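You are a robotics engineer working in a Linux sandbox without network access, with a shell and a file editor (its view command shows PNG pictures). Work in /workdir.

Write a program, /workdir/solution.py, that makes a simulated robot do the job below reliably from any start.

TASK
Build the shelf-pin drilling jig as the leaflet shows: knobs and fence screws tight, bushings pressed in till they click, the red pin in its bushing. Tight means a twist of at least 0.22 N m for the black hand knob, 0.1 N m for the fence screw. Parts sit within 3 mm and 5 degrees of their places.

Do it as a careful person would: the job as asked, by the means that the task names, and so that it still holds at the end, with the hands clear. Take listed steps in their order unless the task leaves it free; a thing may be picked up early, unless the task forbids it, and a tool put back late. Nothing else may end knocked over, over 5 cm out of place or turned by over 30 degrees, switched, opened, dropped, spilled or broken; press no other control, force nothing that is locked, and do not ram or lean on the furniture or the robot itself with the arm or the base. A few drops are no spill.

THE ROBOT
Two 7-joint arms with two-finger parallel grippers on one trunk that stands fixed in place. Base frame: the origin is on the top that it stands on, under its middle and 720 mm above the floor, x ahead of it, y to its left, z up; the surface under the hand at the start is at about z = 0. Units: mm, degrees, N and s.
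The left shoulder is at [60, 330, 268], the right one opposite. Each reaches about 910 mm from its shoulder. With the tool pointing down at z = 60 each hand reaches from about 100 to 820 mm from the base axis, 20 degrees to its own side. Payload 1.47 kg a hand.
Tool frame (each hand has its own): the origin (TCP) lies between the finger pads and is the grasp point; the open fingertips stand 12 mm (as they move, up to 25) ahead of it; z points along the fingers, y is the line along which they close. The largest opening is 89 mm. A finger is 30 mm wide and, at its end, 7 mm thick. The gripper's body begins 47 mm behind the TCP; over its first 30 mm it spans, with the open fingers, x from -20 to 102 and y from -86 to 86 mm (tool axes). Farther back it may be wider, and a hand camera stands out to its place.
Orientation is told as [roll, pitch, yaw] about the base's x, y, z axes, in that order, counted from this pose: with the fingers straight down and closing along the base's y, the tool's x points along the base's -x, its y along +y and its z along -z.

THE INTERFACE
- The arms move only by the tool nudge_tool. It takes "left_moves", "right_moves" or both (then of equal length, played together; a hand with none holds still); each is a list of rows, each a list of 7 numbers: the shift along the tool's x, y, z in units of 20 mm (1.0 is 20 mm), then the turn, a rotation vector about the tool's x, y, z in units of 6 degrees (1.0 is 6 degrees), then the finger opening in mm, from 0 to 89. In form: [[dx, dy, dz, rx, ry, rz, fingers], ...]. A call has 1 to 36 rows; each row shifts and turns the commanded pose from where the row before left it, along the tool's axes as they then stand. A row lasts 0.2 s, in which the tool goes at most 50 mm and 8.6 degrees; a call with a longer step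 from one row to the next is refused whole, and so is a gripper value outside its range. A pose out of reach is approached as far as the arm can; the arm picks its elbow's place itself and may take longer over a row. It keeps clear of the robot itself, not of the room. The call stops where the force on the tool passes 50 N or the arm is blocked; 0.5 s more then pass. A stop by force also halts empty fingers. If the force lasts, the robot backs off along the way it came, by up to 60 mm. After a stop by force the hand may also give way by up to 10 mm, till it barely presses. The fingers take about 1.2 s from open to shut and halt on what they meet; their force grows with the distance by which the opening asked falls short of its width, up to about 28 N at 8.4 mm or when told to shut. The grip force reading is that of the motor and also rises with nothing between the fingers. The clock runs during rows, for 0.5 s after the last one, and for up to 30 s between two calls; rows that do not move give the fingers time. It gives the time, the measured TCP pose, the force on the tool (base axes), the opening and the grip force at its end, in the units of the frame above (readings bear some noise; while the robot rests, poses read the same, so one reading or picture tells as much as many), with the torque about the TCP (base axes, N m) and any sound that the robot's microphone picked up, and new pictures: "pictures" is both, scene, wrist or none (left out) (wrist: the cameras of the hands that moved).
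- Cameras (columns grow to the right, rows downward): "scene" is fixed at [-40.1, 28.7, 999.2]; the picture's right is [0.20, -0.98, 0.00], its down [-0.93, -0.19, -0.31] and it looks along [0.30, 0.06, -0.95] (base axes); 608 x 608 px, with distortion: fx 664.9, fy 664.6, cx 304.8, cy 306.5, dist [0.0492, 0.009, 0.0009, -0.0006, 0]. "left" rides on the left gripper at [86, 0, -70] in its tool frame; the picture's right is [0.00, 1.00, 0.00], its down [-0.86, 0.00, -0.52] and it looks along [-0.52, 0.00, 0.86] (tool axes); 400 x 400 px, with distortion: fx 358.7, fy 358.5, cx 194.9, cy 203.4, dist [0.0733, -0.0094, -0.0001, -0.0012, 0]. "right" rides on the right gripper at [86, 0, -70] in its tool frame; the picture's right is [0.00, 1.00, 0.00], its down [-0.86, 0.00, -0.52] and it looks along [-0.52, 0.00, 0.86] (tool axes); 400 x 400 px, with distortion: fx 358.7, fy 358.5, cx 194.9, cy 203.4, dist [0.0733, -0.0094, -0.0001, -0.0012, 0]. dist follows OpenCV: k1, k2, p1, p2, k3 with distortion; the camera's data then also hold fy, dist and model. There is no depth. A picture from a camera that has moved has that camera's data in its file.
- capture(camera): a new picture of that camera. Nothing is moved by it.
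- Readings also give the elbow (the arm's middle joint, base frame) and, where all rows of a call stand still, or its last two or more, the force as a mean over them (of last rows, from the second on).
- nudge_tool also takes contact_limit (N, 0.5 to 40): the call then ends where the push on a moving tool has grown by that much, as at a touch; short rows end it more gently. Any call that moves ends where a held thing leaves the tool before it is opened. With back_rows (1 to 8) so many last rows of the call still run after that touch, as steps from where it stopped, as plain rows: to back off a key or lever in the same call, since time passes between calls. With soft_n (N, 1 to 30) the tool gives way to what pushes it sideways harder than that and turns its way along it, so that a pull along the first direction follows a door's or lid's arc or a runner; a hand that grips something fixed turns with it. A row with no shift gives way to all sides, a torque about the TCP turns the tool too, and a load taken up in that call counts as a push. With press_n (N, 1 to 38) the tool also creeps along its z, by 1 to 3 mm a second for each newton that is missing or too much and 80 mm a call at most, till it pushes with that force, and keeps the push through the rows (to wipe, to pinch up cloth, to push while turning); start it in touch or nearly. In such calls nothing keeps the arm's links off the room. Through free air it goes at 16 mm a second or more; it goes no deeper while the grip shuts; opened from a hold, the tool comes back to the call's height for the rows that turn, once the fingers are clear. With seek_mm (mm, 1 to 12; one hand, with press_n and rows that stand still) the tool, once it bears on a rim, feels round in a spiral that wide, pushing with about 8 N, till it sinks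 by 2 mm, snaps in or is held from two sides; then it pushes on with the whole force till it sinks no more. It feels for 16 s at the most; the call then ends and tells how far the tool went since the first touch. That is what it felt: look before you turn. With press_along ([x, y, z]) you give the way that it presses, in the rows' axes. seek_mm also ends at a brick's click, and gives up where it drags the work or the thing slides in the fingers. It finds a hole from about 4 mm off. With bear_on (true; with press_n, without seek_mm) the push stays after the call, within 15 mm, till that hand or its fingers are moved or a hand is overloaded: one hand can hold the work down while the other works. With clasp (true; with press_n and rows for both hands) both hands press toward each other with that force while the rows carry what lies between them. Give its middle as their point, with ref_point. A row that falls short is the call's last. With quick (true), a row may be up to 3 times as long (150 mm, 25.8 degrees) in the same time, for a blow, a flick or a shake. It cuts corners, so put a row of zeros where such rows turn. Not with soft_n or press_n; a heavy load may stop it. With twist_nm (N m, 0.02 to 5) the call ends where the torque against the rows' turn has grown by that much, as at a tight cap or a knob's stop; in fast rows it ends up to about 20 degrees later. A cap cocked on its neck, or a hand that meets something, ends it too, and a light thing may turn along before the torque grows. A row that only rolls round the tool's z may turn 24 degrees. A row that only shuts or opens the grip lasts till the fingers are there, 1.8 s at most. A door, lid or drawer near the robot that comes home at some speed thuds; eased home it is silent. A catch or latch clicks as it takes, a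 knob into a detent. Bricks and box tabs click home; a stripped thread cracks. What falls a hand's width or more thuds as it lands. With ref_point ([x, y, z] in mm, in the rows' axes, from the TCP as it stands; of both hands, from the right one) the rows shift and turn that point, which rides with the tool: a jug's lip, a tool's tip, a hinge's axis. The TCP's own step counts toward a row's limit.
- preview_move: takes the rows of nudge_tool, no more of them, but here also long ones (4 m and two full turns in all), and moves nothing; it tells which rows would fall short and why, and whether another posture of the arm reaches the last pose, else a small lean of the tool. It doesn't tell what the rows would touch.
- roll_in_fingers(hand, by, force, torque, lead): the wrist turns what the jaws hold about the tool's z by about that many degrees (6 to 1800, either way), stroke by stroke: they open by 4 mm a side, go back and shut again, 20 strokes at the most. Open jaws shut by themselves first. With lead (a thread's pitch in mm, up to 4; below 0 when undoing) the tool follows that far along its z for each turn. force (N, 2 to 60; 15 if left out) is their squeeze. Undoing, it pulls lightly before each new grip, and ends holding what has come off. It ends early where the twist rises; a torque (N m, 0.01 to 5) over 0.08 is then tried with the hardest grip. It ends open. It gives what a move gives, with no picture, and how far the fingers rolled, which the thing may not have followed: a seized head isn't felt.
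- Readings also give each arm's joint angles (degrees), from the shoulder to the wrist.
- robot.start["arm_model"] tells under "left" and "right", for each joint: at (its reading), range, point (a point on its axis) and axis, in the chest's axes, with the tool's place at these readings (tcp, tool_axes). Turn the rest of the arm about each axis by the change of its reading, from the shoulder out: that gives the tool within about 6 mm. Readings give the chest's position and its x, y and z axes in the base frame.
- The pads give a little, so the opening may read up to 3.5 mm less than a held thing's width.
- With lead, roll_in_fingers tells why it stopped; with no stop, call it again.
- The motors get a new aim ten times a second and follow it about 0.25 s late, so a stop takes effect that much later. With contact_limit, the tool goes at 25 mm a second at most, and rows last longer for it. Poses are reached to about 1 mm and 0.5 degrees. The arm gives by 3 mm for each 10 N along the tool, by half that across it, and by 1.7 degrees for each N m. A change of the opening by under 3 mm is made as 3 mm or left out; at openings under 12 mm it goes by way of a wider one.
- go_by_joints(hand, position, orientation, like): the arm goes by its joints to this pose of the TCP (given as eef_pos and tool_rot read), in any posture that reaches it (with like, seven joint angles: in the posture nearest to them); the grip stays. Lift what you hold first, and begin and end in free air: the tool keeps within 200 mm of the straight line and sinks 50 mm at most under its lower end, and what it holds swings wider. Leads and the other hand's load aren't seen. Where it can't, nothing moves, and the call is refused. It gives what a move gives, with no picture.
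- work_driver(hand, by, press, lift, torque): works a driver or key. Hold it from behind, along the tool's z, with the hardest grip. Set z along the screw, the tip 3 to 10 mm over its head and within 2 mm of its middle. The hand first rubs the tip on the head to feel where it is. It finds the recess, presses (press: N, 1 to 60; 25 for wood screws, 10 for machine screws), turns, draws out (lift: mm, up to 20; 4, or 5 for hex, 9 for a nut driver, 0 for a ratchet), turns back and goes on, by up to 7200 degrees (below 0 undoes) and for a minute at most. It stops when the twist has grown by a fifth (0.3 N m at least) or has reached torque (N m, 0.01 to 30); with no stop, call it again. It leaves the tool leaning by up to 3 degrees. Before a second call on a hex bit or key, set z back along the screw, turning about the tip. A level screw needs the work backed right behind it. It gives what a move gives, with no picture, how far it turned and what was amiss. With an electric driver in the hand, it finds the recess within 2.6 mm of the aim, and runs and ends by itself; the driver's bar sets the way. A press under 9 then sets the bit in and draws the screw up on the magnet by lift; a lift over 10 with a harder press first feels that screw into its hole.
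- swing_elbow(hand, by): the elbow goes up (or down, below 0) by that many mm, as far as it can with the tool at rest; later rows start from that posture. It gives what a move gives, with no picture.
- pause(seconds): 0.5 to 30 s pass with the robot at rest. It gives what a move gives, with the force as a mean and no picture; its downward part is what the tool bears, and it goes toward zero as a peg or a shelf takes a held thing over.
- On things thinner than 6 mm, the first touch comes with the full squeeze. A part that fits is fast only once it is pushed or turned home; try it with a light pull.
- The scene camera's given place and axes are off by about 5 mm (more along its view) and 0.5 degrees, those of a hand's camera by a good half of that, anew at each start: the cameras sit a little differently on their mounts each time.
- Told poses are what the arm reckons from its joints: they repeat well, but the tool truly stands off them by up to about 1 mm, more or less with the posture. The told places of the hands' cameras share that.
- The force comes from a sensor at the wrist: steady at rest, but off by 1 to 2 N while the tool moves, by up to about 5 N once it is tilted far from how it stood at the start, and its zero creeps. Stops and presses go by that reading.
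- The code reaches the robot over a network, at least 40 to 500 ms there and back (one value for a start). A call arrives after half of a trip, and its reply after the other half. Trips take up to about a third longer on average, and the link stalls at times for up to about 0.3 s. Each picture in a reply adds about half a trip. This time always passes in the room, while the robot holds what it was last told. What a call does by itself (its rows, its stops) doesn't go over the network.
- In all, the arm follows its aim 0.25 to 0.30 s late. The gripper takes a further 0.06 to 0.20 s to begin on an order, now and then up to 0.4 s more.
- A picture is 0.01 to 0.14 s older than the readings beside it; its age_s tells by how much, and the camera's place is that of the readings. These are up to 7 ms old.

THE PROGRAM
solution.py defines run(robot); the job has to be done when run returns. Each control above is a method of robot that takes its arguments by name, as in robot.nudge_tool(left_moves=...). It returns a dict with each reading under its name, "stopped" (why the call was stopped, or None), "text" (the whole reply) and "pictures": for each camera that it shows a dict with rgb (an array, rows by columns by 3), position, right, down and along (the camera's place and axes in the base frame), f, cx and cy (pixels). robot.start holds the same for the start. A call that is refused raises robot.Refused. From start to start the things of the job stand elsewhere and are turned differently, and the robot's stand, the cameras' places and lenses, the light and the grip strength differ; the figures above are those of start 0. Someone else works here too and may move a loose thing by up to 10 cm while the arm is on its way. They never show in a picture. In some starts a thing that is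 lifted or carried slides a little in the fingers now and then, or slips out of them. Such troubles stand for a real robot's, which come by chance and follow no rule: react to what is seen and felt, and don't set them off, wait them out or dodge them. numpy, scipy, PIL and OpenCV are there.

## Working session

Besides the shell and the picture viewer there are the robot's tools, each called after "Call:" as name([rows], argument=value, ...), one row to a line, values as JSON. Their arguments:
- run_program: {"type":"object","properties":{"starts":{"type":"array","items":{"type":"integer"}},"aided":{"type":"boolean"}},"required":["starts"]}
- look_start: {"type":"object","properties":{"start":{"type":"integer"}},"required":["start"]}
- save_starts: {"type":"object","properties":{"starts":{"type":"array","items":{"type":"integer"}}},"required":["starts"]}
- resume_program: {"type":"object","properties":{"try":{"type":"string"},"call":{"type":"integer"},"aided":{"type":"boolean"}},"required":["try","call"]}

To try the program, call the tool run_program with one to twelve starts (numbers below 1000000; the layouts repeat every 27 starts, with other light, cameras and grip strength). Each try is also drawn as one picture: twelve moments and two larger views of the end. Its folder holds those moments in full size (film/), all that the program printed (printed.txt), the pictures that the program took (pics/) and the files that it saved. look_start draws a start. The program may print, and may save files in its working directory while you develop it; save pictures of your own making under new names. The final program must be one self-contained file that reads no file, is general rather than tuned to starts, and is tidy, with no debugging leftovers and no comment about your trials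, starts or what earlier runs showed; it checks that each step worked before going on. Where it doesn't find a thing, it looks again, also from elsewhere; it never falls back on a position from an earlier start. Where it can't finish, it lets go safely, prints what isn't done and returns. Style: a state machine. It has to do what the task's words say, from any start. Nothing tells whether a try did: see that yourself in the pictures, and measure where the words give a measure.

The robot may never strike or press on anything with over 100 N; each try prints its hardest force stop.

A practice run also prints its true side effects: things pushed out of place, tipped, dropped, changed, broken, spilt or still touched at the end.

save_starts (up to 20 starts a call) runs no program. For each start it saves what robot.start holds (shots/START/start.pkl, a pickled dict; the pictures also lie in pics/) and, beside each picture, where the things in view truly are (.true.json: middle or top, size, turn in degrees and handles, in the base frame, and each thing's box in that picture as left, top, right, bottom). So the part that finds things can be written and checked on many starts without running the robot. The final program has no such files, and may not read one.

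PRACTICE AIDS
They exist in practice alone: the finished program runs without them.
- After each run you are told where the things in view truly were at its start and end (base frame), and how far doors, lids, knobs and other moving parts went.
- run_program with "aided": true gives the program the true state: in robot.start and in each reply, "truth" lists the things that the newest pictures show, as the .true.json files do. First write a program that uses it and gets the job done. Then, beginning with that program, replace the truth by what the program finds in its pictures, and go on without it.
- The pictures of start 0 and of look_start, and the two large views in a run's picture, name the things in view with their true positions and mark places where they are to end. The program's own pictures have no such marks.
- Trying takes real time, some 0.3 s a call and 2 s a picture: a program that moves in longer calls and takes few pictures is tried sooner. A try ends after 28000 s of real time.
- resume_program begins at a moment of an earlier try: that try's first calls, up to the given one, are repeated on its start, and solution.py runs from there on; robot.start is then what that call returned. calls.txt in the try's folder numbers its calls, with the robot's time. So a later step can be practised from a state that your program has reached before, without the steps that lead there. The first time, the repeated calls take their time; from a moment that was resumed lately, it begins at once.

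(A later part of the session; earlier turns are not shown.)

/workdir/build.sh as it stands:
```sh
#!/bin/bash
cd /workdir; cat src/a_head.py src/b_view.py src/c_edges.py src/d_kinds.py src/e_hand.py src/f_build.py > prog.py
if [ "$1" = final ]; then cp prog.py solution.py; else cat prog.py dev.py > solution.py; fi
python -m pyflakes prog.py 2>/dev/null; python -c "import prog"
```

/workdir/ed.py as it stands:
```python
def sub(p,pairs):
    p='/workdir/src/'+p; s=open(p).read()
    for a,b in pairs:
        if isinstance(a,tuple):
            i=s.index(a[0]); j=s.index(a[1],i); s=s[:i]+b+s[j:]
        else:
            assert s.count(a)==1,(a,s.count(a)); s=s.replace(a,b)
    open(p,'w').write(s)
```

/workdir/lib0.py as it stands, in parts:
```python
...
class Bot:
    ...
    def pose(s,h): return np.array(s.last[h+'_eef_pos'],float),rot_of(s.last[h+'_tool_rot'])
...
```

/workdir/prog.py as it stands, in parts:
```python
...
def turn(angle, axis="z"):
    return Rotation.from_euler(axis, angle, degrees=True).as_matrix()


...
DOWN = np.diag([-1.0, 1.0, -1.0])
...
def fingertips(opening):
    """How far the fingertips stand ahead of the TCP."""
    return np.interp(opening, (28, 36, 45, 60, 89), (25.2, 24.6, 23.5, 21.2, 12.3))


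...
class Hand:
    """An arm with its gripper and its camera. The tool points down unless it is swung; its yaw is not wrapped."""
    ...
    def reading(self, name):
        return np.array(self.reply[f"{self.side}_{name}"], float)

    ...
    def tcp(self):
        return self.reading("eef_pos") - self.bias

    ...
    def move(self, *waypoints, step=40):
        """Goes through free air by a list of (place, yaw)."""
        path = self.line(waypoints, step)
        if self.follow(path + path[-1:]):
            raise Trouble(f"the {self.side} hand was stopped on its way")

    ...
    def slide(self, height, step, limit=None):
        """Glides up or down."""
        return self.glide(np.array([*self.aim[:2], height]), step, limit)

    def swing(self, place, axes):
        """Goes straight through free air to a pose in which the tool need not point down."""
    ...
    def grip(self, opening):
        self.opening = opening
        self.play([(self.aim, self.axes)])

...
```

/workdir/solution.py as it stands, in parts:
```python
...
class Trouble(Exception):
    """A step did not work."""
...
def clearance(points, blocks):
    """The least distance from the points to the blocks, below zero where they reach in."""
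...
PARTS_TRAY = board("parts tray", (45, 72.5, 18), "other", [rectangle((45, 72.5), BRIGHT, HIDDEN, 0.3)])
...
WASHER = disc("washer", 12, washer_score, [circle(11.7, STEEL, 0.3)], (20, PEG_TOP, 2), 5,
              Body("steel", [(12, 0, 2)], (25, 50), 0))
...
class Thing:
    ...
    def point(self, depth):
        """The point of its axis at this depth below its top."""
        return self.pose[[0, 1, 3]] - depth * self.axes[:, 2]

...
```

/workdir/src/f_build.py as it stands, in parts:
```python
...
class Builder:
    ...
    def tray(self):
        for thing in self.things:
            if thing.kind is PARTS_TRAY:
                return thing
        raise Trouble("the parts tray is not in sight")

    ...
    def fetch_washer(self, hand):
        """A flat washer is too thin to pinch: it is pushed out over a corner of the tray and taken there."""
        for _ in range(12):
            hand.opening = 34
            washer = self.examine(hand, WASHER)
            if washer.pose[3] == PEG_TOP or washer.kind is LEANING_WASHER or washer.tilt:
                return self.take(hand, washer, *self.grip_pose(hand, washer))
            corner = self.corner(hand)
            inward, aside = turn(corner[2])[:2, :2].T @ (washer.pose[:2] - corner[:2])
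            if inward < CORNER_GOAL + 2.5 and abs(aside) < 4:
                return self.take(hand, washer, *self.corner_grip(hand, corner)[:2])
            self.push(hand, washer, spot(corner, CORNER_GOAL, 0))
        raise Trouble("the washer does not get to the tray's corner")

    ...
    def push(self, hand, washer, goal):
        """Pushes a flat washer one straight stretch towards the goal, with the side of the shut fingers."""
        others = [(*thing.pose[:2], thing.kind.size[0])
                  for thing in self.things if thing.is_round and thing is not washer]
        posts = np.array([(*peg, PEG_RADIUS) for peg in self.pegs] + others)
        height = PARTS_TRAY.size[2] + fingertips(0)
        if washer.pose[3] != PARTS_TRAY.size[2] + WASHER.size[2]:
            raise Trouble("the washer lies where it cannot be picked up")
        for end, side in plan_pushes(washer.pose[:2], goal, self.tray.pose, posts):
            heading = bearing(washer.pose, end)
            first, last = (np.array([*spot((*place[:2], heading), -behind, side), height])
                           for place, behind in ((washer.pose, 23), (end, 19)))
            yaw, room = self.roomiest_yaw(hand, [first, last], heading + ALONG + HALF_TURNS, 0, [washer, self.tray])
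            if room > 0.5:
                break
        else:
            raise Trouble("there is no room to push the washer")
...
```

Call:
resume_program(try="072_start418", call=596)

```text
start 418: the program ran to its end; ended at 1223 s after 3 calls; force stops 0; side effects: none; picture: runs/081_start418/film.png
truly, at the start (base frame, mm): jig base middle [270.0, 60.0, 37.0], turned -90.0 degrees; guide bar middle [372.0, 91.0, 9.0], turned -93.0 degrees; jig fence middle [439.0, 29.0, 10.0], turned -87.0 degrees; jig spacer middle [443.0, 169.0, 10.0], turned -77.0 degrees; fender washer middle [248.0, -184.0, 19.0], turned -92.0 degrees; jig spacer middle [378.0, 269.0, 10.0], turned -63.0 degrees; fender washer middle [261.0, -240.0, 24.0], turned -87.0 degrees; index pin middle [306.0, -245.0, 26.0], turned -90.0 degrees; drill bushing middle [254.0, 365.0, 21.0], turned -90.0 degrees; drill bushing middle [254.0, 315.0, 21.0], turned -90.0 degrees; drill bushing middle [254.0, 265.0, 21.0], turned -90.0 degrees; drill bushing middle [306.0, 365.0, 21.0], turned -90.0 degrees; drill bushing middle [306.0, 315.0, 21.0], turned -90.0 degrees; drill bushing middle [306.0, 265.0, 21.0], turned -90.0 degrees; black hand knob middle [454.0, 254.0, 11.0], turned -112.0 degrees; fence screw middle [306.0, -145.0, 21.0], turned -90.0 degrees
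truly, at the end (base frame, mm): jig base middle [271.0, 60.0, 37.0], turned -90.0 degrees; guide bar middle [249.0, 60.0, 47.0], turned -90.0 degrees; jig fence middle [439.0, 29.0, 10.0], turned -87.0 degrees; fender washer middle [222.0, -278.0, 1.0], turned -16.0 degrees; fender washer middle [247.0, -64.0, 57.0], turned -63.0 degrees; index pin middle [306.0, -245.0, 26.0], turned -90.0 degrees; drill bushing middle [254.0, 365.0, 21.0], turned -90.0 degrees; drill bushing middle [254.0, 315.0, 21.0], turned -90.0 degrees; drill bushing middle [254.0, 265.0, 21.0], turned -90.0 degrees; drill bushing middle [306.0, 365.0, 21.0], turned -90.0 degrees; drill bushing middle [306.0, 315.0, 21.0], turned -90.0 degrees; drill bushing middle [306.0, 265.0, 21.0], turned -90.0 degrees; black hand knob middle [454.0, 254.0, 11.0], turned -112.0 degrees; fence screw middle [306.0, -145.0, 21.0], turned -90.0 degrees; black hand knob middle [444.0, 357.0, 11.0], turned -102.0 degrees; fence screw middle [306.0, -195.0, 21.0], turned -90.0 degrees
    left [300. 540. 320.] [ 151.2 -230.5  200.5] [   0.     0.3 -109.8] [ 51.   24.   35.8  94.9 -15.3  66.3 161. ] None
    left [290.    0.  200.5] [290.2   0.5 199.3] [   0.1   -0.3 -109.9] [ 29.  -12.4  24.8 133.8   6.4  57.3 120. ] None
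    left [300. 540. 320.] [300.7 540.7 319. ] [ -0.2  -0.1 -90.2] [  7.9 -40.3 -34.7 129.4 -21.7  86.   71.6] None
ok [  7.9 -40.3 -34.7 129.4 -21.7  86.   71.6]
```

```bash
cd /workdir; cat > x6.py <<'E'

def run(robot):
    h=Hand(robot,'right'); _p=Hand.play; f_=open('trace.txt','w'); np.set_printoptions(suppress=True)
    def play(s,path,**o):
        r=_p(s,path,**o); print('   ',np.round(path[-1][0],1),s.tcp,s.reading('tool_rot'),s.reading('contact_force'),s.width,str(s.reply['stopped'])[:90],file=f_,flush=True); return r
    Hand.play=play
    def washer():
        r=robot.capture(camera='right')
        w=[t for t in r['truth'] if 'washer' in t['name'] and t['centre'][0]>340]
        return np.array(w[0]['centre'],float) if w else None
    h.opening=0
    h.move(((*h.aim[:2],160),h.yaw),((375,0,160),-90),((375,0,60),-90)); h.slide(28,2,2); h.grip(34); h.slide(110,10)
    for pitch,press,sq,cx in VAR:
        h.opening=50; h.slide(110,20)
        w=washer()
        if w is None: print('lost'); break
        h.opening=31; yaw=-90
        h.move(((w[0],w[1],110),yaw))
        axes=turn(yaw)@DOWN@turn(pitch,'y')
        place=np.array([w[0],w[1],0])-axes@(-np.sign(pitch)*14,0,fingertips(24))+np.sign(pitch)*cx*(turn(yaw)@DOWN)[:,0]*-1
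        h.swing(place+(0,0,60),axes); h.swing(place+(0,0,10),axes); h.swing(place+(0,0,10),axes)
        h.slide(place[2]-4,1,2)
        z=h.tcp[2]
        h.play([(h.aim-(0,0,0.33*press),h.axes)])
        f=h.reading('contact_force')
        h.grip(sq); wd=float(h.width)
        h.slide(place[2]+14,2); wd2=float(h.width); w1=washer()
        h.grip(0); wd3=float(h.width); w2=washer()
        print(pitch,press,sq,cx,'touch',round(z-place[2],1),'F',f[2],'width',wd,wd2,wd3,w1,w2)
        h.slide(place[2]+1.5,1,3); h.grip(32); h.slide(110,10); h.swing(np.array([w[0],w[1],110]),turn(yaw)@DOWN)
VAR=[(-20,10,21,0),(-20,10,0,0),(-20,3,21,0),(-20,3,0,0),(-20,10,21,2),(-20,10,21,-2),(-12,10,21,0),(-25,10,0,0),(-25,10,21,-3),(-25,3,21,3)]
E
cat prog.py x6.py > solution.py
```

```text
(no output)
```

Call:
resume_program(try="072_start418", call=209, aided=true)

```text
start 418: the program ran to its end; ended at 629 s after 174 calls; force stops 0; side effects: none; picture: runs/082_start418/film.png
truly, at the start (base frame, mm): jig base middle [270.0, 60.0, 37.0], turned -90.0 degrees; guide bar middle [372.0, 91.0, 9.0], turned -93.0 degrees; jig fence middle [439.0, 29.0, 10.0], turned -87.0 degrees; jig spacer middle [443.0, 169.0, 10.0], turned -77.0 degrees; fender washer middle [248.0, -184.0, 19.0], turned -92.0 degrees; jig spacer middle [378.0, 269.0, 10.0], turned -63.0 degrees; fender washer middle [261.0, -240.0, 24.0], turned -87.0 degrees; index pin middle [306.0, -245.0, 26.0], turned -90.0 degrees; drill bushing middle [254.0, 365.0, 21.0], turned -90.0 degrees; drill bushing middle [254.0, 315.0, 21.0], turned -90.0 degrees; drill bushing middle [254.0, 265.0, 21.0], turned -90.0 degrees; drill bushing middle [306.0, 365.0, 21.0], turned -90.0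 degrees; drill bushing middle [306.0, 315.0, 21.0], turned -90.0 degrees; drill bushing middle [306.0, 265.0, 21.0], turned -90.0 degrees; black hand knob middle [454.0, 254.0, 11.0], turned -112.0 degrees; fence screw middle [306.0, -145.0, 21.0], turned -90.0 degrees
truly, at the end (base frame, mm): jig base middle [271.0, 60.0, 37.0], turned -90.0 degrees; guide bar middle [249.0, 60.0, 47.0], turned -90.0 degrees; jig fence middle [439.0, 29.0, 10.0], turned -87.0 degrees; jig spacer middle [250.0, 185.0, 28.0], turned -76.0 degrees; fender washer middle [248.0, -184.0, 19.0], turned -92.0 degrees; fender washer middle [388.0, 0.0, 1.0], turned -66.0 degrees; index pin middle [306.0, -245.0, 26.0], turned -90.0 degrees; drill bushing middle [254.0, 365.0, 21.0], turned -90.0 degrees; drill bushing middle [254.0, 315.0, 21.0], turned -90.0 degrees; drill bushing middle [254.0, 265.0, 21.0], turned -90.0 degrees; drill bushing middle [306.0, 365.0, 21.0], turned -90.0 degrees; drill bushing middle [306.0, 315.0, 21.0], turned -90.0 degrees; drill bushing middle [306.0, 265.0, 21.0], turned -90.0 degrees; black hand knob middle [454.0, 254.0, 11.0], turned -112.0 degrees; fence screw middle [306.0, -145.0, 21.0], turned -90.0 degrees; black hand knob middle [444.0, 357.0, 11.0], turned -102.0 degrees
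-20 10 21 0 touch -0.4 F 7.9 width 16.7 20.8 0.0 [380.  10.   1.] [379.  10.   1.]
-20 10 0 0 touch -0.2 F 8.5 width 0.0 0.0 0.0 [387.   7.   1.] [387.   7.   1.]
-20 3 21 0 touch -0.3 F 3.0 width 20.5 20.5 0.0 [388.   6.   1.] [388.   6.   1.]
-20 3 0 0 touch -0.3 F 3.1 width 0.0 0.0 0.0 [389.   5.   1.] [389.   5.   1.]
-20 10 21 2 touch -0.2 F 7.9 width 20.5 20.5 0.0 [384.   5.   1.] [384.   5.   1.]
-20 10 21 -2 touch -0.3 F 8.2 width 18.1 20.5 0.0 [382.   5.   1.] [382.   5.   1.]
-12 10 21 0 touch -0.6 F 7.9 width 18.4 20.5 0.0 [384.   3.   1.] [384.   3.   1.]
-25 10 0 0 touch -0.1 F 7.8 width 0.0 0.0 0.0 [390.   2.   1.] [390.   2.   1.]
-25 10 21 -3 touch 0.0 F 8.1 width 23.2 21.3 0.0 [387.   0.   1.] [387.   0.   1.]
-25 3 21 3 touch -0.2 F 3.4 width 21.6 20.8 0.0 [383.  -1.   1.] [383.  -1.   1.]
```

```bash
cd /workdir; python - <<'E'
from ed import sub
sub('f_build.py',[
('''        if washer.pose[3] != PARTS_TRAY.size[2] + WASHER.size[2]:
            raise Trouble("the washer lies where it cannot be picked up")
''',''),
('''            corner = self.corner(hand)
            inward''','''            if clearance(washer.point(4)[None], self.tray.blocks) > 0:
                raise Trouble("the washer lies where it cannot be picked up")
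            corner = self.corner(hand)
            inward'''),
])
E
./build.sh; grep -n -A22 "def fetch_washer" solution.py
```

```text
1604:    def fetch_washer(self, hand):
1605-        """A flat washer is too thin to pinch: it is pushed out over a corner of the tray and taken there."""
1606-        for _ in range(12):
1607-            hand.opening = 34
1608-            washer = self.examine(hand, WASHER)
1609-            if washer.pose[3] == PEG_TOP or washer.kind is LEANING_WASHER or washer.tilt:
1610-                return self.take(hand, washer, *self.grip_pose(hand, washer))
1611-            if clearance(washer.point(4)[None], self.tray.blocks) > 0:
1612-                raise Trouble("the washer lies where it cannot be picked up")
1613-            corner = self.corner(hand)
1614-            inward, aside = turn(corner[2])[:2, :2].T @ (washer.pose[:2] - corner[:2])
1615-            if inward < CORNER_GOAL + 2.5 and abs(aside) < 4:
1616-                return self.take(hand, washer, *self.corner_grip(hand, corner)[:2])
1617-            self.push(hand, washer, spot(corner, CORNER_GOAL, 0))
1618-        raise Trouble("the washer does not get to the tray's corner")
1619-
1620-    def corner(self, hand):
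1621-        """The roomier of the tray's corners by the pegs, with the heading that points into the tray."""
1622-        pose, (width, length, _) = self.tray.pose, PARTS_TRAY.size
1623-        corners = [(*spot(pose, -width, -sign * length), pose[2] + 45 * sign) for sign in (1, -1)]
1624-        return max(corners, key=lambda corner: self.corner_grip(hand, corner)[2])
1625-
1626-    def corner_grip(self, hand, corner):
```

Call:
run_program(starts=[424,425,426,427,428,429,430,431,432,433,434,445])

```text
start 424: the program ran to its end; ended at 1472 s after 793 calls; force stops 0; side effects: none; picture: runs/083_start424/film.png
truly, at the start (base frame, mm): jig base middle [270.0, 60.0, 37.0], turned -90.0 degrees; guide bar middle [385.0, 40.0, 9.0], turned -91.0 degrees; jig fence middle [443.0, -9.0, 10.0], turned -90.0 degrees; jig spacer middle [396.0, 225.0, 10.0], turned -107.0 degrees; fender washer middle [272.0, -170.0, 19.0], turned -91.0 degrees; jig spacer middle [371.0, 283.0, 10.0], turned -76.0 degrees; fender washer middle [254.0, -225.0, 29.0], turned -90.0 degrees; index pin middle [306.0, -245.0, 26.0], turned -90.0 degrees; drill bushing middle [254.0, 365.0, 21.0], turned -90.0 degrees; drill bushing middle [254.0, 315.0, 21.0], turned -90.0 degrees; drill bushing middle [254.0, 265.0, 21.0], turned -90.0 degrees; drill bushing middle [306.0, 365.0, 21.0], turned -90.0 degrees; drill bushing middle [306.0, 315.0, 21.0], turned -90.0 degrees; drill bushing middle [306.0, 265.0, 21.0], turned -90.0 degrees; black hand knob middle [445.0, 290.0, 11.0], turned -99.0 degrees; fence screw middle [306.0, -145.0, 21.0], turned -90.0 degrees
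truly, at the end (base frame, mm): jig base middle [272.0, 55.0, 37.0], turned -92.0 degrees; guide bar middle [250.0, 56.0, 47.0], turned -92.0 degrees; jig fence middle [297.0, 54.0, 24.0], turned -92.0 degrees; fender washer middle [246.0, -69.0, 57.0], turned -75.0 degrees; index pin middle [253.0, 136.0, 59.0], turned -92.0 degrees; drill bushing middle [253.0, 135.0, 53.0], turned -93.0 degrees; drill bushing middle [248.0, 8.0, 53.0], turned -93.0 degrees; drill bushing middle [250.0, 40.0, 53.0], turned -91.0 degrees; drill bushing middle [247.0, -24.0, 53.0], turned -92.0 degrees; drill bushing middle [251.0, 72.0, 53.0], turned -92.0 degrees; drill bushing middle [252.0, 103.0, 53.0], turned -92.0 degrees; black hand knob middle [255.0, 181.0, 69.0], turned 149.0 degrees; fence screw middle [295.0, -16.0, 21.0], turned -168.0 degrees; black hand knob middle [246.0, -69.0, 69.0], turned -77.0 degrees; fence screw middle [300.0, 124.0, 21.0], turned -167.0 degrees; pressure bar middle [283.0, 520.0, 15.0], turned -90.0 degrees
fit washer 1: the washer does not go in
The jig is built.
calls 793 t 1471.7 cpu 31

start 425: the program ran to its end; ended at 1555 s after 845 calls; force stops 0; side effects: none; picture: runs/083_start425/film.png
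truly, at the start (base frame, mm): jig base middle [270.0, 60.0, 37.0], turned -90.0 degrees; guide bar middle [383.0, 57.0, 9.0], turned -91.0 degrees; jig fence middle [445.0, 91.0, 10.0], turned -95.0 degrees; jig spacer middle [375.0, 298.0, 10.0], turned -95.0 degrees; fender washer middle [254.0, -165.0, 29.0], turned -90.0 degrees; jig spacer middle [349.0, 402.0, 10.0], turned -64.0 degrees; fender washer middle [272.0, -206.0, 19.0], turned -87.0 degrees; index pin middle [306.0, -245.0, 26.0], turned -90.0 degrees; drill bushing middle [254.0, 365.0, 21.0], turned -90.0 degrees; drill bushing middle [254.0, 315.0, 21.0], turned -90.0 degrees; drill bushing middle [254.0, 265.0, 21.0], turned -90.0 degrees; drill bushing middle [306.0, 365.0, 21.0], turned -90.0 degrees; drill bushing middle [306.0, 315.0, 21.0], turned -90.0 degrees; drill bushing middle [306.0, 265.0, 21.0], turned -90.0 degrees; black hand knob middle [400.0, 245.0, 11.0], turned -91.0 degrees; fence screw middle [306.0, -145.0, 21.0], turned -90.0 degrees
truly, at the end (base frame, mm): jig base middle [267.0, 62.0, 37.0], turned -92.0 degrees; guide bar middle [245.0, 63.0, 47.0], turned -92.0 degrees; jig fence middle [292.0, 61.0, 24.0], turned -92.0 degrees; index pin middle [249.0, 143.0, 59.0], turned -94.0 degrees; drill bushing middle [249.0, 143.0, 53.0], turned 19.0 degrees; drill bushing middle [243.0, 15.0, 53.0], turned -92.0 degrees; drill bushing middle [246.0, 79.0, 53.0], turned -92.0 degrees; drill bushing middle [242.0, -17.0, 53.0], turned -93.0 degrees; drill bushing middle [245.0, 47.0, 53.0], turned -82.0 degrees; drill bushing middle [247.0, 111.0, 53.0], turned -92.0 degrees; black hand knob middle [239.0, -61.0, 69.0], turned -136.0 degrees; fence screw middle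 [289.0, -9.0, 21.0], turned -168.0 degrees; black hand knob middle [250.0, 189.0, 69.0], turned -118.0 degrees; fence screw middle [295.0, 131.0, 21.0], turned -175.0 degrees; pressure bar middle [283.0, 520.0, 15.0], turned -90.0 degrees; maple strip middle [280.0, 570.0, 16.0], turned -91.0 degrees
fit spacer 2: the spacer does not go in
press in bushing 1: the bushing has slipped from the fingers
The jig is built.
calls 845 t 1555.3 cpu 48

start 426: the program ran to its end; ended at 1386 s after 778 calls; force stops 0; side effects: none; picture: runs/083_start426/film.png
truly, at the start (base frame, mm): jig base middle [270.0, 60.0, 37.0], turned -90.0 degrees; guide bar middle [372.0, 86.0, 9.0], turned -93.0 degrees; jig fence middle [443.0, 52.0, 10.0], turned -89.0 degrees; jig spacer middle [348.0, 279.0, 10.0], turned -82.0 degrees; fender washer middle [254.0, -182.0, 24.0], turned -98.0 degrees; jig spacer middle [369.0, 364.0, 10.0], turned -104.0 degrees; fender washer middle [254.0, -225.0, 29.0], turned -90.0 degrees; index pin middle [306.0, -245.0, 26.0], turned -90.0 degrees; drill bushing middle [254.0, 315.0, 21.0], turned -90.0 degrees; drill bushing middle [254.0, 265.0, 21.0], turned -90.0 degrees; drill bushing middle [306.0, 365.0, 21.0], turned -90.0 degrees; drill bushing middle [306.0, 315.0, 21.0], turned -90.0 degrees; drill bushing middle [306.0, 265.0, 21.0], turned -90.0 degrees; black hand knob middle [411.0, 275.0, 11.0], turned -69.0 degrees; fence screw middle [306.0, -145.0, 21.0], turned -90.0 degrees; black hand knob middle [478.0, 300.0, 11.0], turned -59.0 degrees
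truly, at the end (base frame, mm): jig base middle [268.0, 66.0, 37.0], turned -90.0 degrees; guide bar middle [246.0, 66.0, 47.0], turned -90.0 degrees; jig fence middle [293.0, 66.0, 24.0], turned -90.0 degrees; index pin middle [246.0, 146.0, 59.0], turned -90.0 degrees; drill bushing middle [246.0, 18.0, 53.0], turned -90.0 degrees; drill bushing middle [246.0, 114.0, 53.0], turned -91.0 degrees; drill bushing middle [246.0, 146.0, 53.0], turned -90.0 degrees; drill bushing middle [246.0, -14.0, 53.0], turned -89.0 degrees; drill bushing middle [246.0, 50.0, 53.0], turned -90.0 degrees; drill bushing middle [246.0, 82.0, 53.0], turned -91.0 degrees; black hand knob middle [245.0, -58.0, 69.0], turned -109.0 degrees; fence screw middle [293.0, -4.0, 21.0], turned -164.0 degrees; black hand knob middle [246.0, 192.0, 69.0], turned -108.0 degrees; fence screw middle [293.0, 136.0, 21.0], turned -164.0 degrees; pressure bar middle [283.0, 520.0, 15.0], turned -90.0 degrees; maple strip middle [280.0, 570.0, 16.0], turned -91.0 degrees
The jig is built.
calls 778 t 1385.5 cpu 30

start 427: the program ran to its end; ended at 1466 s after 771 calls; force stops 1, the hardest at 50 N; side effects: none; picture: runs/083_start427/film.png
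truly, at the start (base frame, mm): jig base middle [270.0, 60.0, 37.0], turned -90.0 degrees; guide bar middle [379.0, 58.0, 9.0], turned -89.0 degrees; jig fence middle [435.0, 94.0, 10.0], turned -94.0 degrees; jig spacer middle [358.0, 252.0, 10.0], turned -90.0 degrees; fender washer middle [258.0, -180.0, 24.0], turned -73.0 degrees; jig spacer middle [360.0, 338.0, 10.0], turned -103.0 degrees; fender washer middle [254.0, -225.0, 29.0], turned -90.0 degrees; index pin middle [306.0, -245.0, 26.0], turned -90.0 degrees; drill bushing middle [254.0, 365.0, 21.0], turned -90.0 degrees; drill bushing middle [254.0, 315.0, 21.0], turned -90.0 degrees; drill bushing middle [254.0, 265.0, 21.0], turned -90.0 degrees; drill bushing middle [306.0, 365.0, 21.0], turned -90.0 degrees; drill bushing middle [306.0, 315.0, 21.0], turned -90.0 degrees; drill bushing middle [306.0, 265.0, 21.0], turned -90.0 degrees; black hand knob middle [419.0, 254.0, 11.0], turned -78.0 degrees; fence screw middle [306.0, -145.0, 21.0], turned -90.0 degrees
truly, at the end (base frame, mm): jig base middle [271.0, 66.0, 37.0], turned -93.0 degrees; guide bar middle [249.0, 67.0, 47.0], turned -93.0 degrees; jig fence middle [296.0, 65.0, 24.0], turned -93.0 degrees; index pin middle [253.0, 147.0, 59.0], turned -93.0 degrees; drill bushing middle [245.0, -13.0, 53.0], turned -93.0 degrees; drill bushing middle [246.0, 19.0, 53.0], turned -93.0 degrees; drill bushing middle [251.0, 115.0, 53.0], turned -93.0 degrees; drill bushing middle [248.0, 51.0, 53.0], turned -93.0 degrees; drill bushing middle [250.0, 83.0, 53.0], turned -93.0 degrees; drill bushing middle [253.0, 147.0, 53.0], turned -93.0 degrees; black hand knob middle [256.0, 192.0, 69.0], turned -123.0 degrees; fence screw middle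 [300.0, 135.0, 21.0], turned -166.0 degrees; black hand knob middle [242.0, -57.0, 69.0], turned -133.0 degrees; fence screw middle [292.0, -5.0, 21.0], turned -167.0 degrees; pressure bar middle [283.0, 520.0, 15.0], turned -90.0 degrees; maple strip middle [280.0, 570.0, 16.0], turned -91.0 degrees
The jig is built.
calls 771 t 1466.1 cpu 30

start 428: the program ran to its end; ended at 1445 s after 758 calls; force stops 0; side effects: none; picture: runs/083_start428/film.png
truly, at the start (base frame, mm): jig base middle [270.0, 60.0, 37.0], turned -90.0 degrees; guide bar middle [385.0, 69.0, 9.0], turned -89.0 degrees; jig fence middle [440.0, 55.0, 10.0], turned -91.0 degrees; jig spacer middle [363.0, 253.0, 10.0], turned -117.0 degrees; fender washer middle [248.0, -186.0, 19.0], turned -96.0 degrees; jig spacer middle [375.0, 353.0, 10.0], turned -88.0 degrees; fender washer middle [254.0, -225.0, 29.0], turned -90.0 degrees; index pin middle [306.0, -245.0, 26.0], turned -90.0 degrees; drill bushing middle [254.0, 365.0, 21.0], turned -90.0 degrees; drill bushing middle [254.0, 315.0, 21.0], turned -90.0 degrees; drill bushing middle [254.0, 265.0, 21.0], turned -90.0 degrees; drill bushing middle [306.0, 365.0, 21.0], turned -90.0 degrees; drill bushing middle [306.0, 315.0, 21.0], turned -90.0 degrees; drill bushing middle [306.0, 265.0, 21.0], turned -90.0 degrees; black hand knob middle [421.0, 271.0, 11.0], turned -85.0 degrees; fence screw middle [306.0, -145.0, 21.0], turned -90.0 degrees
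truly, at the end (base frame, mm): jig base middle [275.0, 58.0, 37.0], turned -89.0 degrees; guide bar middle [253.0, 57.0, 47.0], turned -89.0 degrees; jig fence middle [300.0, 59.0, 24.0], turned -89.0 degrees; index pin middle [251.0, 137.0, 59.0], turned -90.0 degrees; drill bushing middle [251.0, 137.0, 53.0], turned -89.0 degrees; drill bushing middle [254.0, 9.0, 53.0], turned -88.0 degrees; drill bushing middle [252.0, 105.0, 53.0], turned -89.0 degrees; drill bushing middle [253.0, 41.0, 53.0], turned -64.0 degrees; drill bushing middle [253.0, 73.0, 53.0], turned -91.0 degrees; drill bushing middle [255.0, -23.0, 53.0], turned -88.0 degrees; black hand knob middle [250.0, 183.0, 69.0], turned -126.0 degrees; fence screw middle [299.0, 129.0, 21.0], turned -178.0 degrees; black hand knob middle [256.0, -67.0, 69.0], turned -112.0 degrees; fence screw middle [302.0, -11.0, 21.0], turned -163.0 degrees; pressure bar middle [283.0, 520.0, 15.0], turned -90.0 degrees; maple strip middle [280.0, 570.0, 16.0], turned -91.0 degrees
The jig is built.
calls 758 t 1444.9 cpu 32

start 429: the program ran to its end; ended at 2259 s after 1098 calls; force stops 0; side effects: none; picture: runs/083_start429/film.png
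truly, at the start (base frame, mm): jig base middle [270.0, 60.0, 37.0], turned -90.0 degrees; guide bar middle [385.0, 39.0, 9.0], turned -93.0 degrees; jig fence middle [443.0, 67.0, 10.0], turned -93.0 degrees; jig spacer middle [425.0, 224.0, 10.0], turned -103.0 degrees; fender washer middle [260.0, -143.0, 19.0], turned -86.0 degrees; jig spacer middle [370.0, 237.0, 10.0], turned -62.0 degrees; fender washer middle [269.0, -222.0, 24.0], turned -90.0 degrees; index pin middle [306.0, -245.0, 26.0], turned -90.0 degrees; drill bushing middle [254.0, 365.0, 21.0], turned -90.0 degrees; drill bushing middle [254.0, 315.0, 21.0], turned -90.0 degrees; drill bushing middle [254.0, 265.0, 21.0], turned -90.0 degrees; drill bushing middle [306.0, 365.0, 21.0], turned -90.0 degrees; drill bushing middle [306.0, 315.0, 21.0], turned -90.0 degrees; drill bushing middle [306.0, 265.0, 21.0], turned -90.0 degrees; black hand knob middle [366.0, 306.0, 11.0], turned -75.0 degrees; fence screw middle [306.0, -145.0, 21.0], turned -90.0 degrees
truly, at the end (base frame, mm): jig base middle [268.0, 64.0, 37.0], turned -94.0 degrees; guide bar middle [246.0, 65.0, 47.0], turned -93.0 degrees; jig fence middle [293.0, 62.0, 24.0], turned -94.0 degrees; jig spacer middle [238.0, -60.0, 28.0], turned -137.0 degrees; fender washer middle [253.0, 190.0, 57.0], turned -36.0 degrees; jig spacer middle [255.0, 190.0, 28.0], turned -67.0 degrees; fender washer middle [238.0, -59.0, 57.0], turned -161.0 degrees; index pin middle [251.0, 145.0, 59.0], turned -93.0 degrees; drill bushing middle [243.0, 17.0, 53.0], turned -105.0 degrees; drill bushing middle [241.0, -15.0, 53.0], turned -94.0 degrees; drill bushing middle [249.0, 113.0, 53.0], turned -92.0 degrees; drill bushing middle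 [247.0, 81.0, 53.0], turned -94.0 degrees; drill bushing middle [245.0, 49.0, 53.0], turned -94.0 degrees; drill bushing middle [251.0, 145.0, 53.0], turned -116.0 degrees; black hand knob middle [238.0, -59.0, 69.0], turned -59.0 degrees; fence screw middle [297.0, 132.0, 21.0], turned 172.0 degrees
fit spacer 2: the fingers missed the spacer
press in bushing 6: the bushing has slipped from the fingers
press in bushing 6: the fingers missed the bushing
press in bushing 6: the fingers missed the bushing
press in bushing 6: the fingers missed the bushing
press in bushing 6: the bushing does not go from hand to hand
The jig is built.
calls 1098 t 2259.4 cpu 126

start 430: the program ran to its end; ended at 1637 s after 790 calls; force stops 0; side effects: none; picture: runs/083_start430/film.png
truly, at the start (base frame, mm): jig base middle [270.0, 60.0, 37.0], turned -90.0 degrees; guide bar middle [375.0, 93.0, 9.0], turned -91.0 degrees; jig fence middle [429.0, 37.0, 10.0], turned -87.0 degrees; jig spacer middle [452.0, 198.0, 10.0], turned -78.0 degrees; fender washer middle [265.0, -181.0, 19.0], turned -83.0 degrees; jig spacer middle [381.0, 284.0, 10.0], turned -104.0 degrees; fender washer middle [254.0, -225.0, 29.0], turned -90.0 degrees; index pin middle [306.0, -245.0, 26.0], turned -90.0 degrees; drill bushing middle [254.0, 365.0, 21.0], turned -90.0 degrees; drill bushing middle [254.0, 315.0, 21.0], turned -90.0 degrees; drill bushing middle [254.0, 265.0, 21.0], turned -90.0 degrees; drill bushing middle [306.0, 365.0, 21.0], turned -90.0 degrees; drill bushing middle [306.0, 315.0, 21.0], turned -90.0 degrees; drill bushing middle [306.0, 265.0, 21.0], turned -90.0 degrees; black hand knob middle [438.0, 282.0, 11.0], turned -91.0 degrees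; fence screw middle [306.0, -145.0, 21.0], turned -90.0 degrees
truly, at the end (base frame, mm): jig base middle [267.0, 60.0, 37.0], turned -92.0 degrees; guide bar middle [245.0, 61.0, 47.0], turned -93.0 degrees; jig fence middle [292.0, 59.0, 24.0], turned -92.0 degrees; jig spacer middle [250.0, 186.0, 28.0], turned -80.0 degrees; fender washer middle [250.0, 186.0, 57.0], turned -19.0 degrees; jig spacer middle [239.0, -64.0, 28.0], turned -147.0 degrees; fender washer middle [239.0, -64.0, 57.0], turned -79.0 degrees; index pin middle [249.0, 141.0, 59.0], turned -93.0 degrees; drill bushing middle [247.0, 109.0, 53.0], turned -92.0 degrees; drill bushing middle [242.0, -19.0, 53.0], turned -94.0 degrees; drill bushing middle [246.0, 77.0, 53.0], turned -92.0 degrees; drill bushing middle [243.0, 13.0, 53.0], turned -114.0 degrees; drill bushing middle [249.0, 141.0, 53.0], turned -94.0 degrees; drill bushing middle [245.0, 45.0, 53.0], turned -92.0 degrees; black hand knob middle [250.0, 187.0, 69.0], turned -125.0 degrees; fence screw middle [295.0, 129.0, 21.0], turned -167.0 degrees
The jig is built.
calls 790 t 1636.4 cpu 33

start 431: the program ran to its end; ended at 1355 s after 666 calls; force stops 0; side effects: none; picture: runs/083_start431/film.png
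truly, at the start (base frame, mm): jig base middle [270.0, 60.0, 37.0], turned -90.0 degrees; guide bar middle [380.0, 47.0, 9.0], turned -92.0 degrees; jig fence middle [429.0, 83.0, 10.0], turned -89.0 degrees; jig spacer middle [388.0, 284.0, 10.0], turned -80.0 degrees; fender washer middle [271.0, -185.0, 19.0], turned -93.0 degrees; jig spacer middle [350.0, 384.0, 10.0], turned -98.0 degrees; fender washer middle [254.0, -225.0, 29.0], turned -90.0 degrees; index pin middle [306.0, -245.0, 26.0], turned -90.0 degrees; drill bushing middle [254.0, 365.0, 21.0], turned -90.0 degrees; drill bushing middle [254.0, 315.0, 21.0], turned -90.0 degrees; drill bushing middle [254.0, 265.0, 21.0], turned -90.0 degrees; drill bushing middle [306.0, 365.0, 21.0], turned -90.0 degrees; drill bushing middle [306.0, 315.0, 21.0], turned -90.0 degrees; drill bushing middle [306.0, 265.0, 21.0], turned -90.0 degrees; black hand knob middle [373.0, 231.0, 11.0], turned -90.0 degrees; fence screw middle [306.0, -145.0, 21.0], turned -90.0 degrees
truly, at the end (base frame, mm): jig base middle [270.0, 60.0, 37.0], turned -90.0 degrees; guide bar middle [380.0, 47.0, 9.0], turned -92.0 degrees; jig fence middle [429.0, 83.0, 10.0], turned -89.0 degrees; jig spacer middle [357.0, 346.0, 10.0], turned -81.0 degrees; fender washer middle [271.0, -185.0, 19.0], turned -93.0 degrees; jig spacer middle [350.0, 384.0, 10.0], turned -98.0 degrees; fender washer middle [254.0, -225.0, 29.0], turned -90.0 degrees; index pin middle [306.0, -245.0, 26.0], turned -90.0 degrees; drill bushing middle [254.0, 365.0, 21.0], turned -90.0 degrees; drill bushing middle [254.0, 315.0, 21.0], turned -90.0 degrees; drill bushing middle [254.0, 265.0, 21.0], turned -90.0 degrees; drill bushing middle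 [306.0, 365.0, 21.0], turned -90.0 degrees; drill bushing middle [306.0, 315.0, 21.0], turned -90.0 degrees; drill bushing middle [306.0, 265.0, 21.0], turned -90.0 degrees; black hand knob middle [373.0, 231.0, 11.0], turned -90.0 degrees; fence screw middle [306.0, -145.0, 21.0], turned -90.0 degrees
fit spacer 1: the fingers missed the spacer
fit spacer 1: the fingers do not get round the spacer
fit spacer 1: the fingers do not get round the spacer
fit spacer 1: the fingers do not get round the spacer
fit spacer 1: the fingers do not get round the spacer
fit spacer 1: the fingers do not get round the spacer
fit spacer 1: the fingers do not get round the spacer
fit spacer 1: the fingers do not get round the spacer
fit spacer 1: the fingers do not get round the spacer
fit spacer 1: the fingers do not get round the spacer
fit spacer 1: the fingers do not get round the spacer
fit spacer 1: the fingers do not get round the spacer
Not done: "fit spacer 1" and all that follows it.
calls 666 t 1354.8 cpu 138

start 432: the program ran to its end; ended at 1294 s after 702 calls; force stops 0; side effects: none; picture: runs/083_start432/film.png
truly, at the start (base frame, mm): jig base middle [270.0, 60.0, 37.0], turned -90.0 degrees; guide bar middle [373.0, 77.0, 9.0], turned -91.0 degrees; jig fence middle [446.0, 43.0, 10.0], turned -82.0 degrees; jig spacer middle [382.0, 282.0, 10.0], turned -81.0 degrees; fender washer middle [254.0, -165.0, 29.0], turned -90.0 degrees; jig spacer middle [350.0, 346.0, 10.0], turned -115.0 degrees; fender washer middle [254.0, -225.0, 29.0], turned -77.0 degrees; index pin middle [306.0, -245.0, 26.0], turned -90.0 degrees; drill bushing middle [254.0, 365.0, 21.0], turned -90.0 degrees; drill bushing middle [254.0, 315.0, 21.0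], turned -90.0 degrees; drill bushing middle [254.0, 265.0, 21.0], turned -90.0 degrees; drill bushing middle [306.0, 365.0, 21.0], turned -90.0 degrees; drill bushing middle [306.0, 315.0, 21.0], turned -90.0 degrees; drill bushing middle [306.0, 265.0, 21.0], turned -90.0 degrees; black hand knob middle [444.0, 220.0, 11.0], turned -88.0 degrees; fence screw middle [306.0, -145.0, 21.0], turned -90.0 degrees
truly, at the end (base frame, mm): jig base middle [277.0, 59.0, 37.0], turned -92.0 degrees; guide bar middle [255.0, 59.0, 47.0], turned -92.0 degrees; jig fence middle [302.0, 58.0, 24.0], turned -92.0 degrees; index pin middle [258.0, 139.0, 59.0], turned -92.0 degrees; drill bushing middle [254.0, 11.0, 53.0], turned -91.0 degrees; drill bushing middle [253.0, -21.0, 53.0], turned -92.0 degrees; drill bushing middle [255.0, 43.0, 53.0], turned -92.0 degrees; drill bushing middle [256.0, 75.0, 53.0], turned -106.0 degrees; drill bushing middle [257.0, 107.0, 53.0], turned -92.0 degrees; drill bushing middle [258.0, 139.0, 53.0], turned -93.0 degrees; black hand knob middle [258.0, 185.0, 69.0], turned -132.0 degrees; fence screw middle [300.0, -12.0, 21.0], turned -165.0 degrees; black hand knob middle [251.0, -65.0, 69.0], turned -105.0 degrees; fence screw middle [304.0, 128.0, 21.0], turned -166.0 degrees; pressure bar middle [283.0, 520.0, 15.0], turned -90.0 degrees; maple strip middle [280.0, 570.0, 16.0], turned -91.0 degrees
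The jig is built.
calls 702 t 1294.3 cpu 29

start 433: the program ran to its end; ended at 1508 s after 886 calls; force stops 0; side effects: none; picture: runs/083_start433/film.png
truly, at the start (base frame, mm): jig base middle [270.0, 60.0, 37.0], turned -90.0 degrees; guide bar middle [371.0, 44.0, 9.0], turned -94.0 degrees; jig fence middle [439.0, 34.0, 10.0], turned -94.0 degrees; jig spacer middle [364.0, 243.0, 10.0], turned -59.0 degrees; fender washer middle [247.0, -185.0, 19.0], turned -96.0 degrees; jig spacer middle [380.0, 333.0, 10.0], turned -109.0 degrees; fender washer middle [254.0, -225.0, 29.0], turned -90.0 degrees; index pin middle [306.0, -245.0, 26.0], turned -90.0 degrees; drill bushing middle [254.0, 365.0, 21.0], turned -90.0 degrees; drill bushing middle [254.0, 315.0, 21.0], turned -90.0 degrees; drill bushing middle [254.0, 265.0, 21.0], turned -90.0 degrees; drill bushing middle [306.0, 365.0, 21.0], turned -90.0 degrees; drill bushing middle [306.0, 315.0, 21.0], turned -90.0 degrees; drill bushing middle [306.0, 265.0, 21.0], turned -90.0 degrees; black hand knob middle [460.0, 236.0, 11.0], turned -73.0 degrees; fence screw middle [306.0, -145.0, 21.0], turned -90.0 degrees
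truly, at the end (base frame, mm): jig base middle [272.0, 62.0, 37.0], turned -95.0 degrees; guide bar middle [250.0, 63.0, 47.0], turned -95.0 degrees; jig fence middle [297.0, 60.0, 24.0], turned -95.0 degrees; index pin middle [257.0, 143.0, 59.0], turned -96.0 degrees; drill bushing middle [246.0, 15.0, 53.0], turned -95.0 degrees; drill bushing middle [249.0, 47.0, 53.0], turned -95.0 degrees; drill bushing middle [254.0, 111.0, 53.0], turned -95.0 degrees; drill bushing middle [257.0, 143.0, 53.0], turned -96.0 degrees; drill bushing middle [243.0, -16.0, 53.0], turned -95.0 degrees; drill bushing middle [251.0, 79.0, 53.0], turned -96.0 degrees; black hand knob middle [262.0, 188.0, 69.0], turned -119.0 degrees; fence screw middle [304.0, 129.0, 21.0], turned -171.0 degrees; black hand knob middle [238.0, -61.0, 69.0], turned -85.0 degrees; fence screw middle [291.0, -10.0, 21.0], turned -170.0 degrees; pressure bar middle [283.0, 520.0, 15.0], turned -90.0 degrees; maple strip middle [280.0, 570.0, 16.0], turned -91.0 degrees
The jig is built.
calls 886 t 1508.4 cpu 32

start 434: the program ran to its end; ended at 1481 s after 793 calls; force stops 0; side effects: none; picture: runs/083_start434/film.png
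truly, at the start (base frame, mm): jig base middle [270.0, 60.0, 37.0], turned -90.0 degrees; guide bar middle [371.0, 55.0, 9.0], turned -89.0 degrees; jig fence middle [445.0, 31.0, 10.0], turned -96.0 degrees; jig spacer middle [373.0, 258.0, 10.0], turned -86.0 degrees; fender washer middle [257.0, -184.0, 19.0], turned -92.0 degrees; jig spacer middle [503.0, 317.0, 10.0], turned -93.0 degrees; fender washer middle [254.0, -225.0, 29.0], turned -90.0 degrees; index pin middle [306.0, -245.0, 26.0], turned -90.0 degrees; drill bushing middle [254.0, 365.0, 21.0], turned -90.0 degrees; drill bushing middle [254.0, 315.0, 21.0], turned -90.0 degrees; drill bushing middle [254.0, 265.0, 21.0], turned -90.0 degrees; drill bushing middle [306.0, 365.0, 21.0], turned -90.0 degrees; drill bushing middle [306.0, 315.0, 21.0], turned -90.0 degrees; drill bushing middle [306.0, 265.0, 21.0], turned -90.0 degrees; black hand knob middle [451.0, 220.0, 11.0], turned -89.0 degrees; fence screw middle [306.0, -145.0, 21.0], turned -90.0 degrees
truly, at the end (base frame, mm): jig base middle [275.0, 60.0, 37.0], turned -94.0 degrees; guide bar middle [252.0, 61.0, 47.0], turned -94.0 degrees; jig fence middle [299.0, 58.0, 24.0], turned -94.0 degrees; index pin middle [258.0, 141.0, 59.0], turned -94.0 degrees; drill bushing middle [255.0, 109.0, 53.0], turned -94.0 degrees; drill bushing middle [251.0, 45.0, 53.0], turned -93.0 degrees; drill bushing middle [257.0, 141.0, 53.0], turned -94.0 degrees; drill bushing middle [253.0, 77.0, 53.0], turned -92.0 degrees; drill bushing middle [249.0, 13.0, 53.0], turned -93.0 degrees; drill bushing middle [247.0, -19.0, 53.0], turned -93.0 degrees; black hand knob middle [261.0, 186.0, 69.0], turned -134.0 degrees; fence screw middle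 [304.0, 128.0, 21.0], turned -167.0 degrees; black hand knob middle [244.0, -63.0, 69.0], turned -104.0 degrees; fence screw middle [295.0, -12.0, 21.0], turned -167.0 degrees; pressure bar middle [283.0, 520.0, 15.0], turned -90.0 degrees; maple strip middle [280.0, 570.0, 16.0], turned -91.0 degrees
fit guide bar 1: the fingers are not at the middle of the guide bar
The jig is built.
calls 793 t 1480.7 cpu 52

start 445: the program ran to its end; ended at 1733 s after 884 calls; force stops 0; side effects: none; picture: runs/083_start445/film.png
truly, at the start (base frame, mm): jig base middle [270.0, 60.0, 37.0], turned -90.0 degrees; guide bar middle [372.0, 91.0, 9.0], turned -93.0 degrees; jig fence middle [439.0, 29.0, 10.0], turned -87.0 degrees; jig spacer middle [443.0, 169.0, 10.0], turned -77.0 degrees; fender washer middle [248.0, -184.0, 19.0], turned -92.0 degrees; jig spacer middle [378.0, 269.0, 10.0], turned -63.0 degrees; fender washer middle [261.0, -240.0, 24.0], turned -87.0 degrees; index pin middle [306.0, -245.0, 26.0], turned -90.0 degrees; drill bushing middle [254.0, 365.0, 21.0], turned -90.0 degrees; drill bushing middle [254.0, 315.0, 21.0], turned -90.0 degrees; drill bushing middle [254.0, 265.0, 21.0], turned -90.0 degrees; drill bushing middle [306.0, 365.0, 21.0], turned -90.0 degrees; drill bushing middle [306.0, 315.0, 21.0], turned -90.0 degrees; drill bushing middle [306.0, 265.0, 21.0], turned -90.0 degrees; black hand knob middle [454.0, 254.0, 11.0], turned -112.0 degrees; fence screw middle [306.0, -145.0, 21.0], turned -90.0 degrees
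truly, at the end (base frame, mm): jig base middle [266.0, 65.0, 37.0], turned -94.0 degrees; guide bar middle [244.0, 67.0, 47.0], turned -94.0 degrees; jig fence middle [290.0, 64.0, 24.0], turned -94.0 degrees; index pin middle [249.0, 146.0, 59.0], turned -94.0 degrees; drill bushing middle [241.0, 19.0, 53.0], turned -94.0 degrees; drill bushing middle [243.0, 51.0, 53.0], turned -94.0 degrees; drill bushing middle [247.0, 115.0, 53.0], turned -94.0 degrees; drill bushing middle [239.0, -13.0, 53.0], turned -94.0 degrees; drill bushing middle [245.0, 83.0, 53.0], turned -94.0 degrees; drill bushing middle [249.0, 147.0, 53.0], turned -94.0 degrees; black hand knob middle [252.0, 192.0, 69.0], turned -152.0 degrees; fence screw middle [295.0, 133.0, 21.0], turned -173.0 degrees; black hand knob middle [235.0, -58.0, 69.0], turned -161.0 degrees; fence screw middle [286.0, -6.0, 21.0], turned -172.0 degrees; pressure bar middle [283.0, 520.0, 15.0], turned -90.0 degrees; maple strip middle [280.0, 570.0, 16.0], turned -91.0 degrees
fit guide bar 1: the guide bar does not go in
The jig is built.
calls 884 t 1733.0 cpu 35
```

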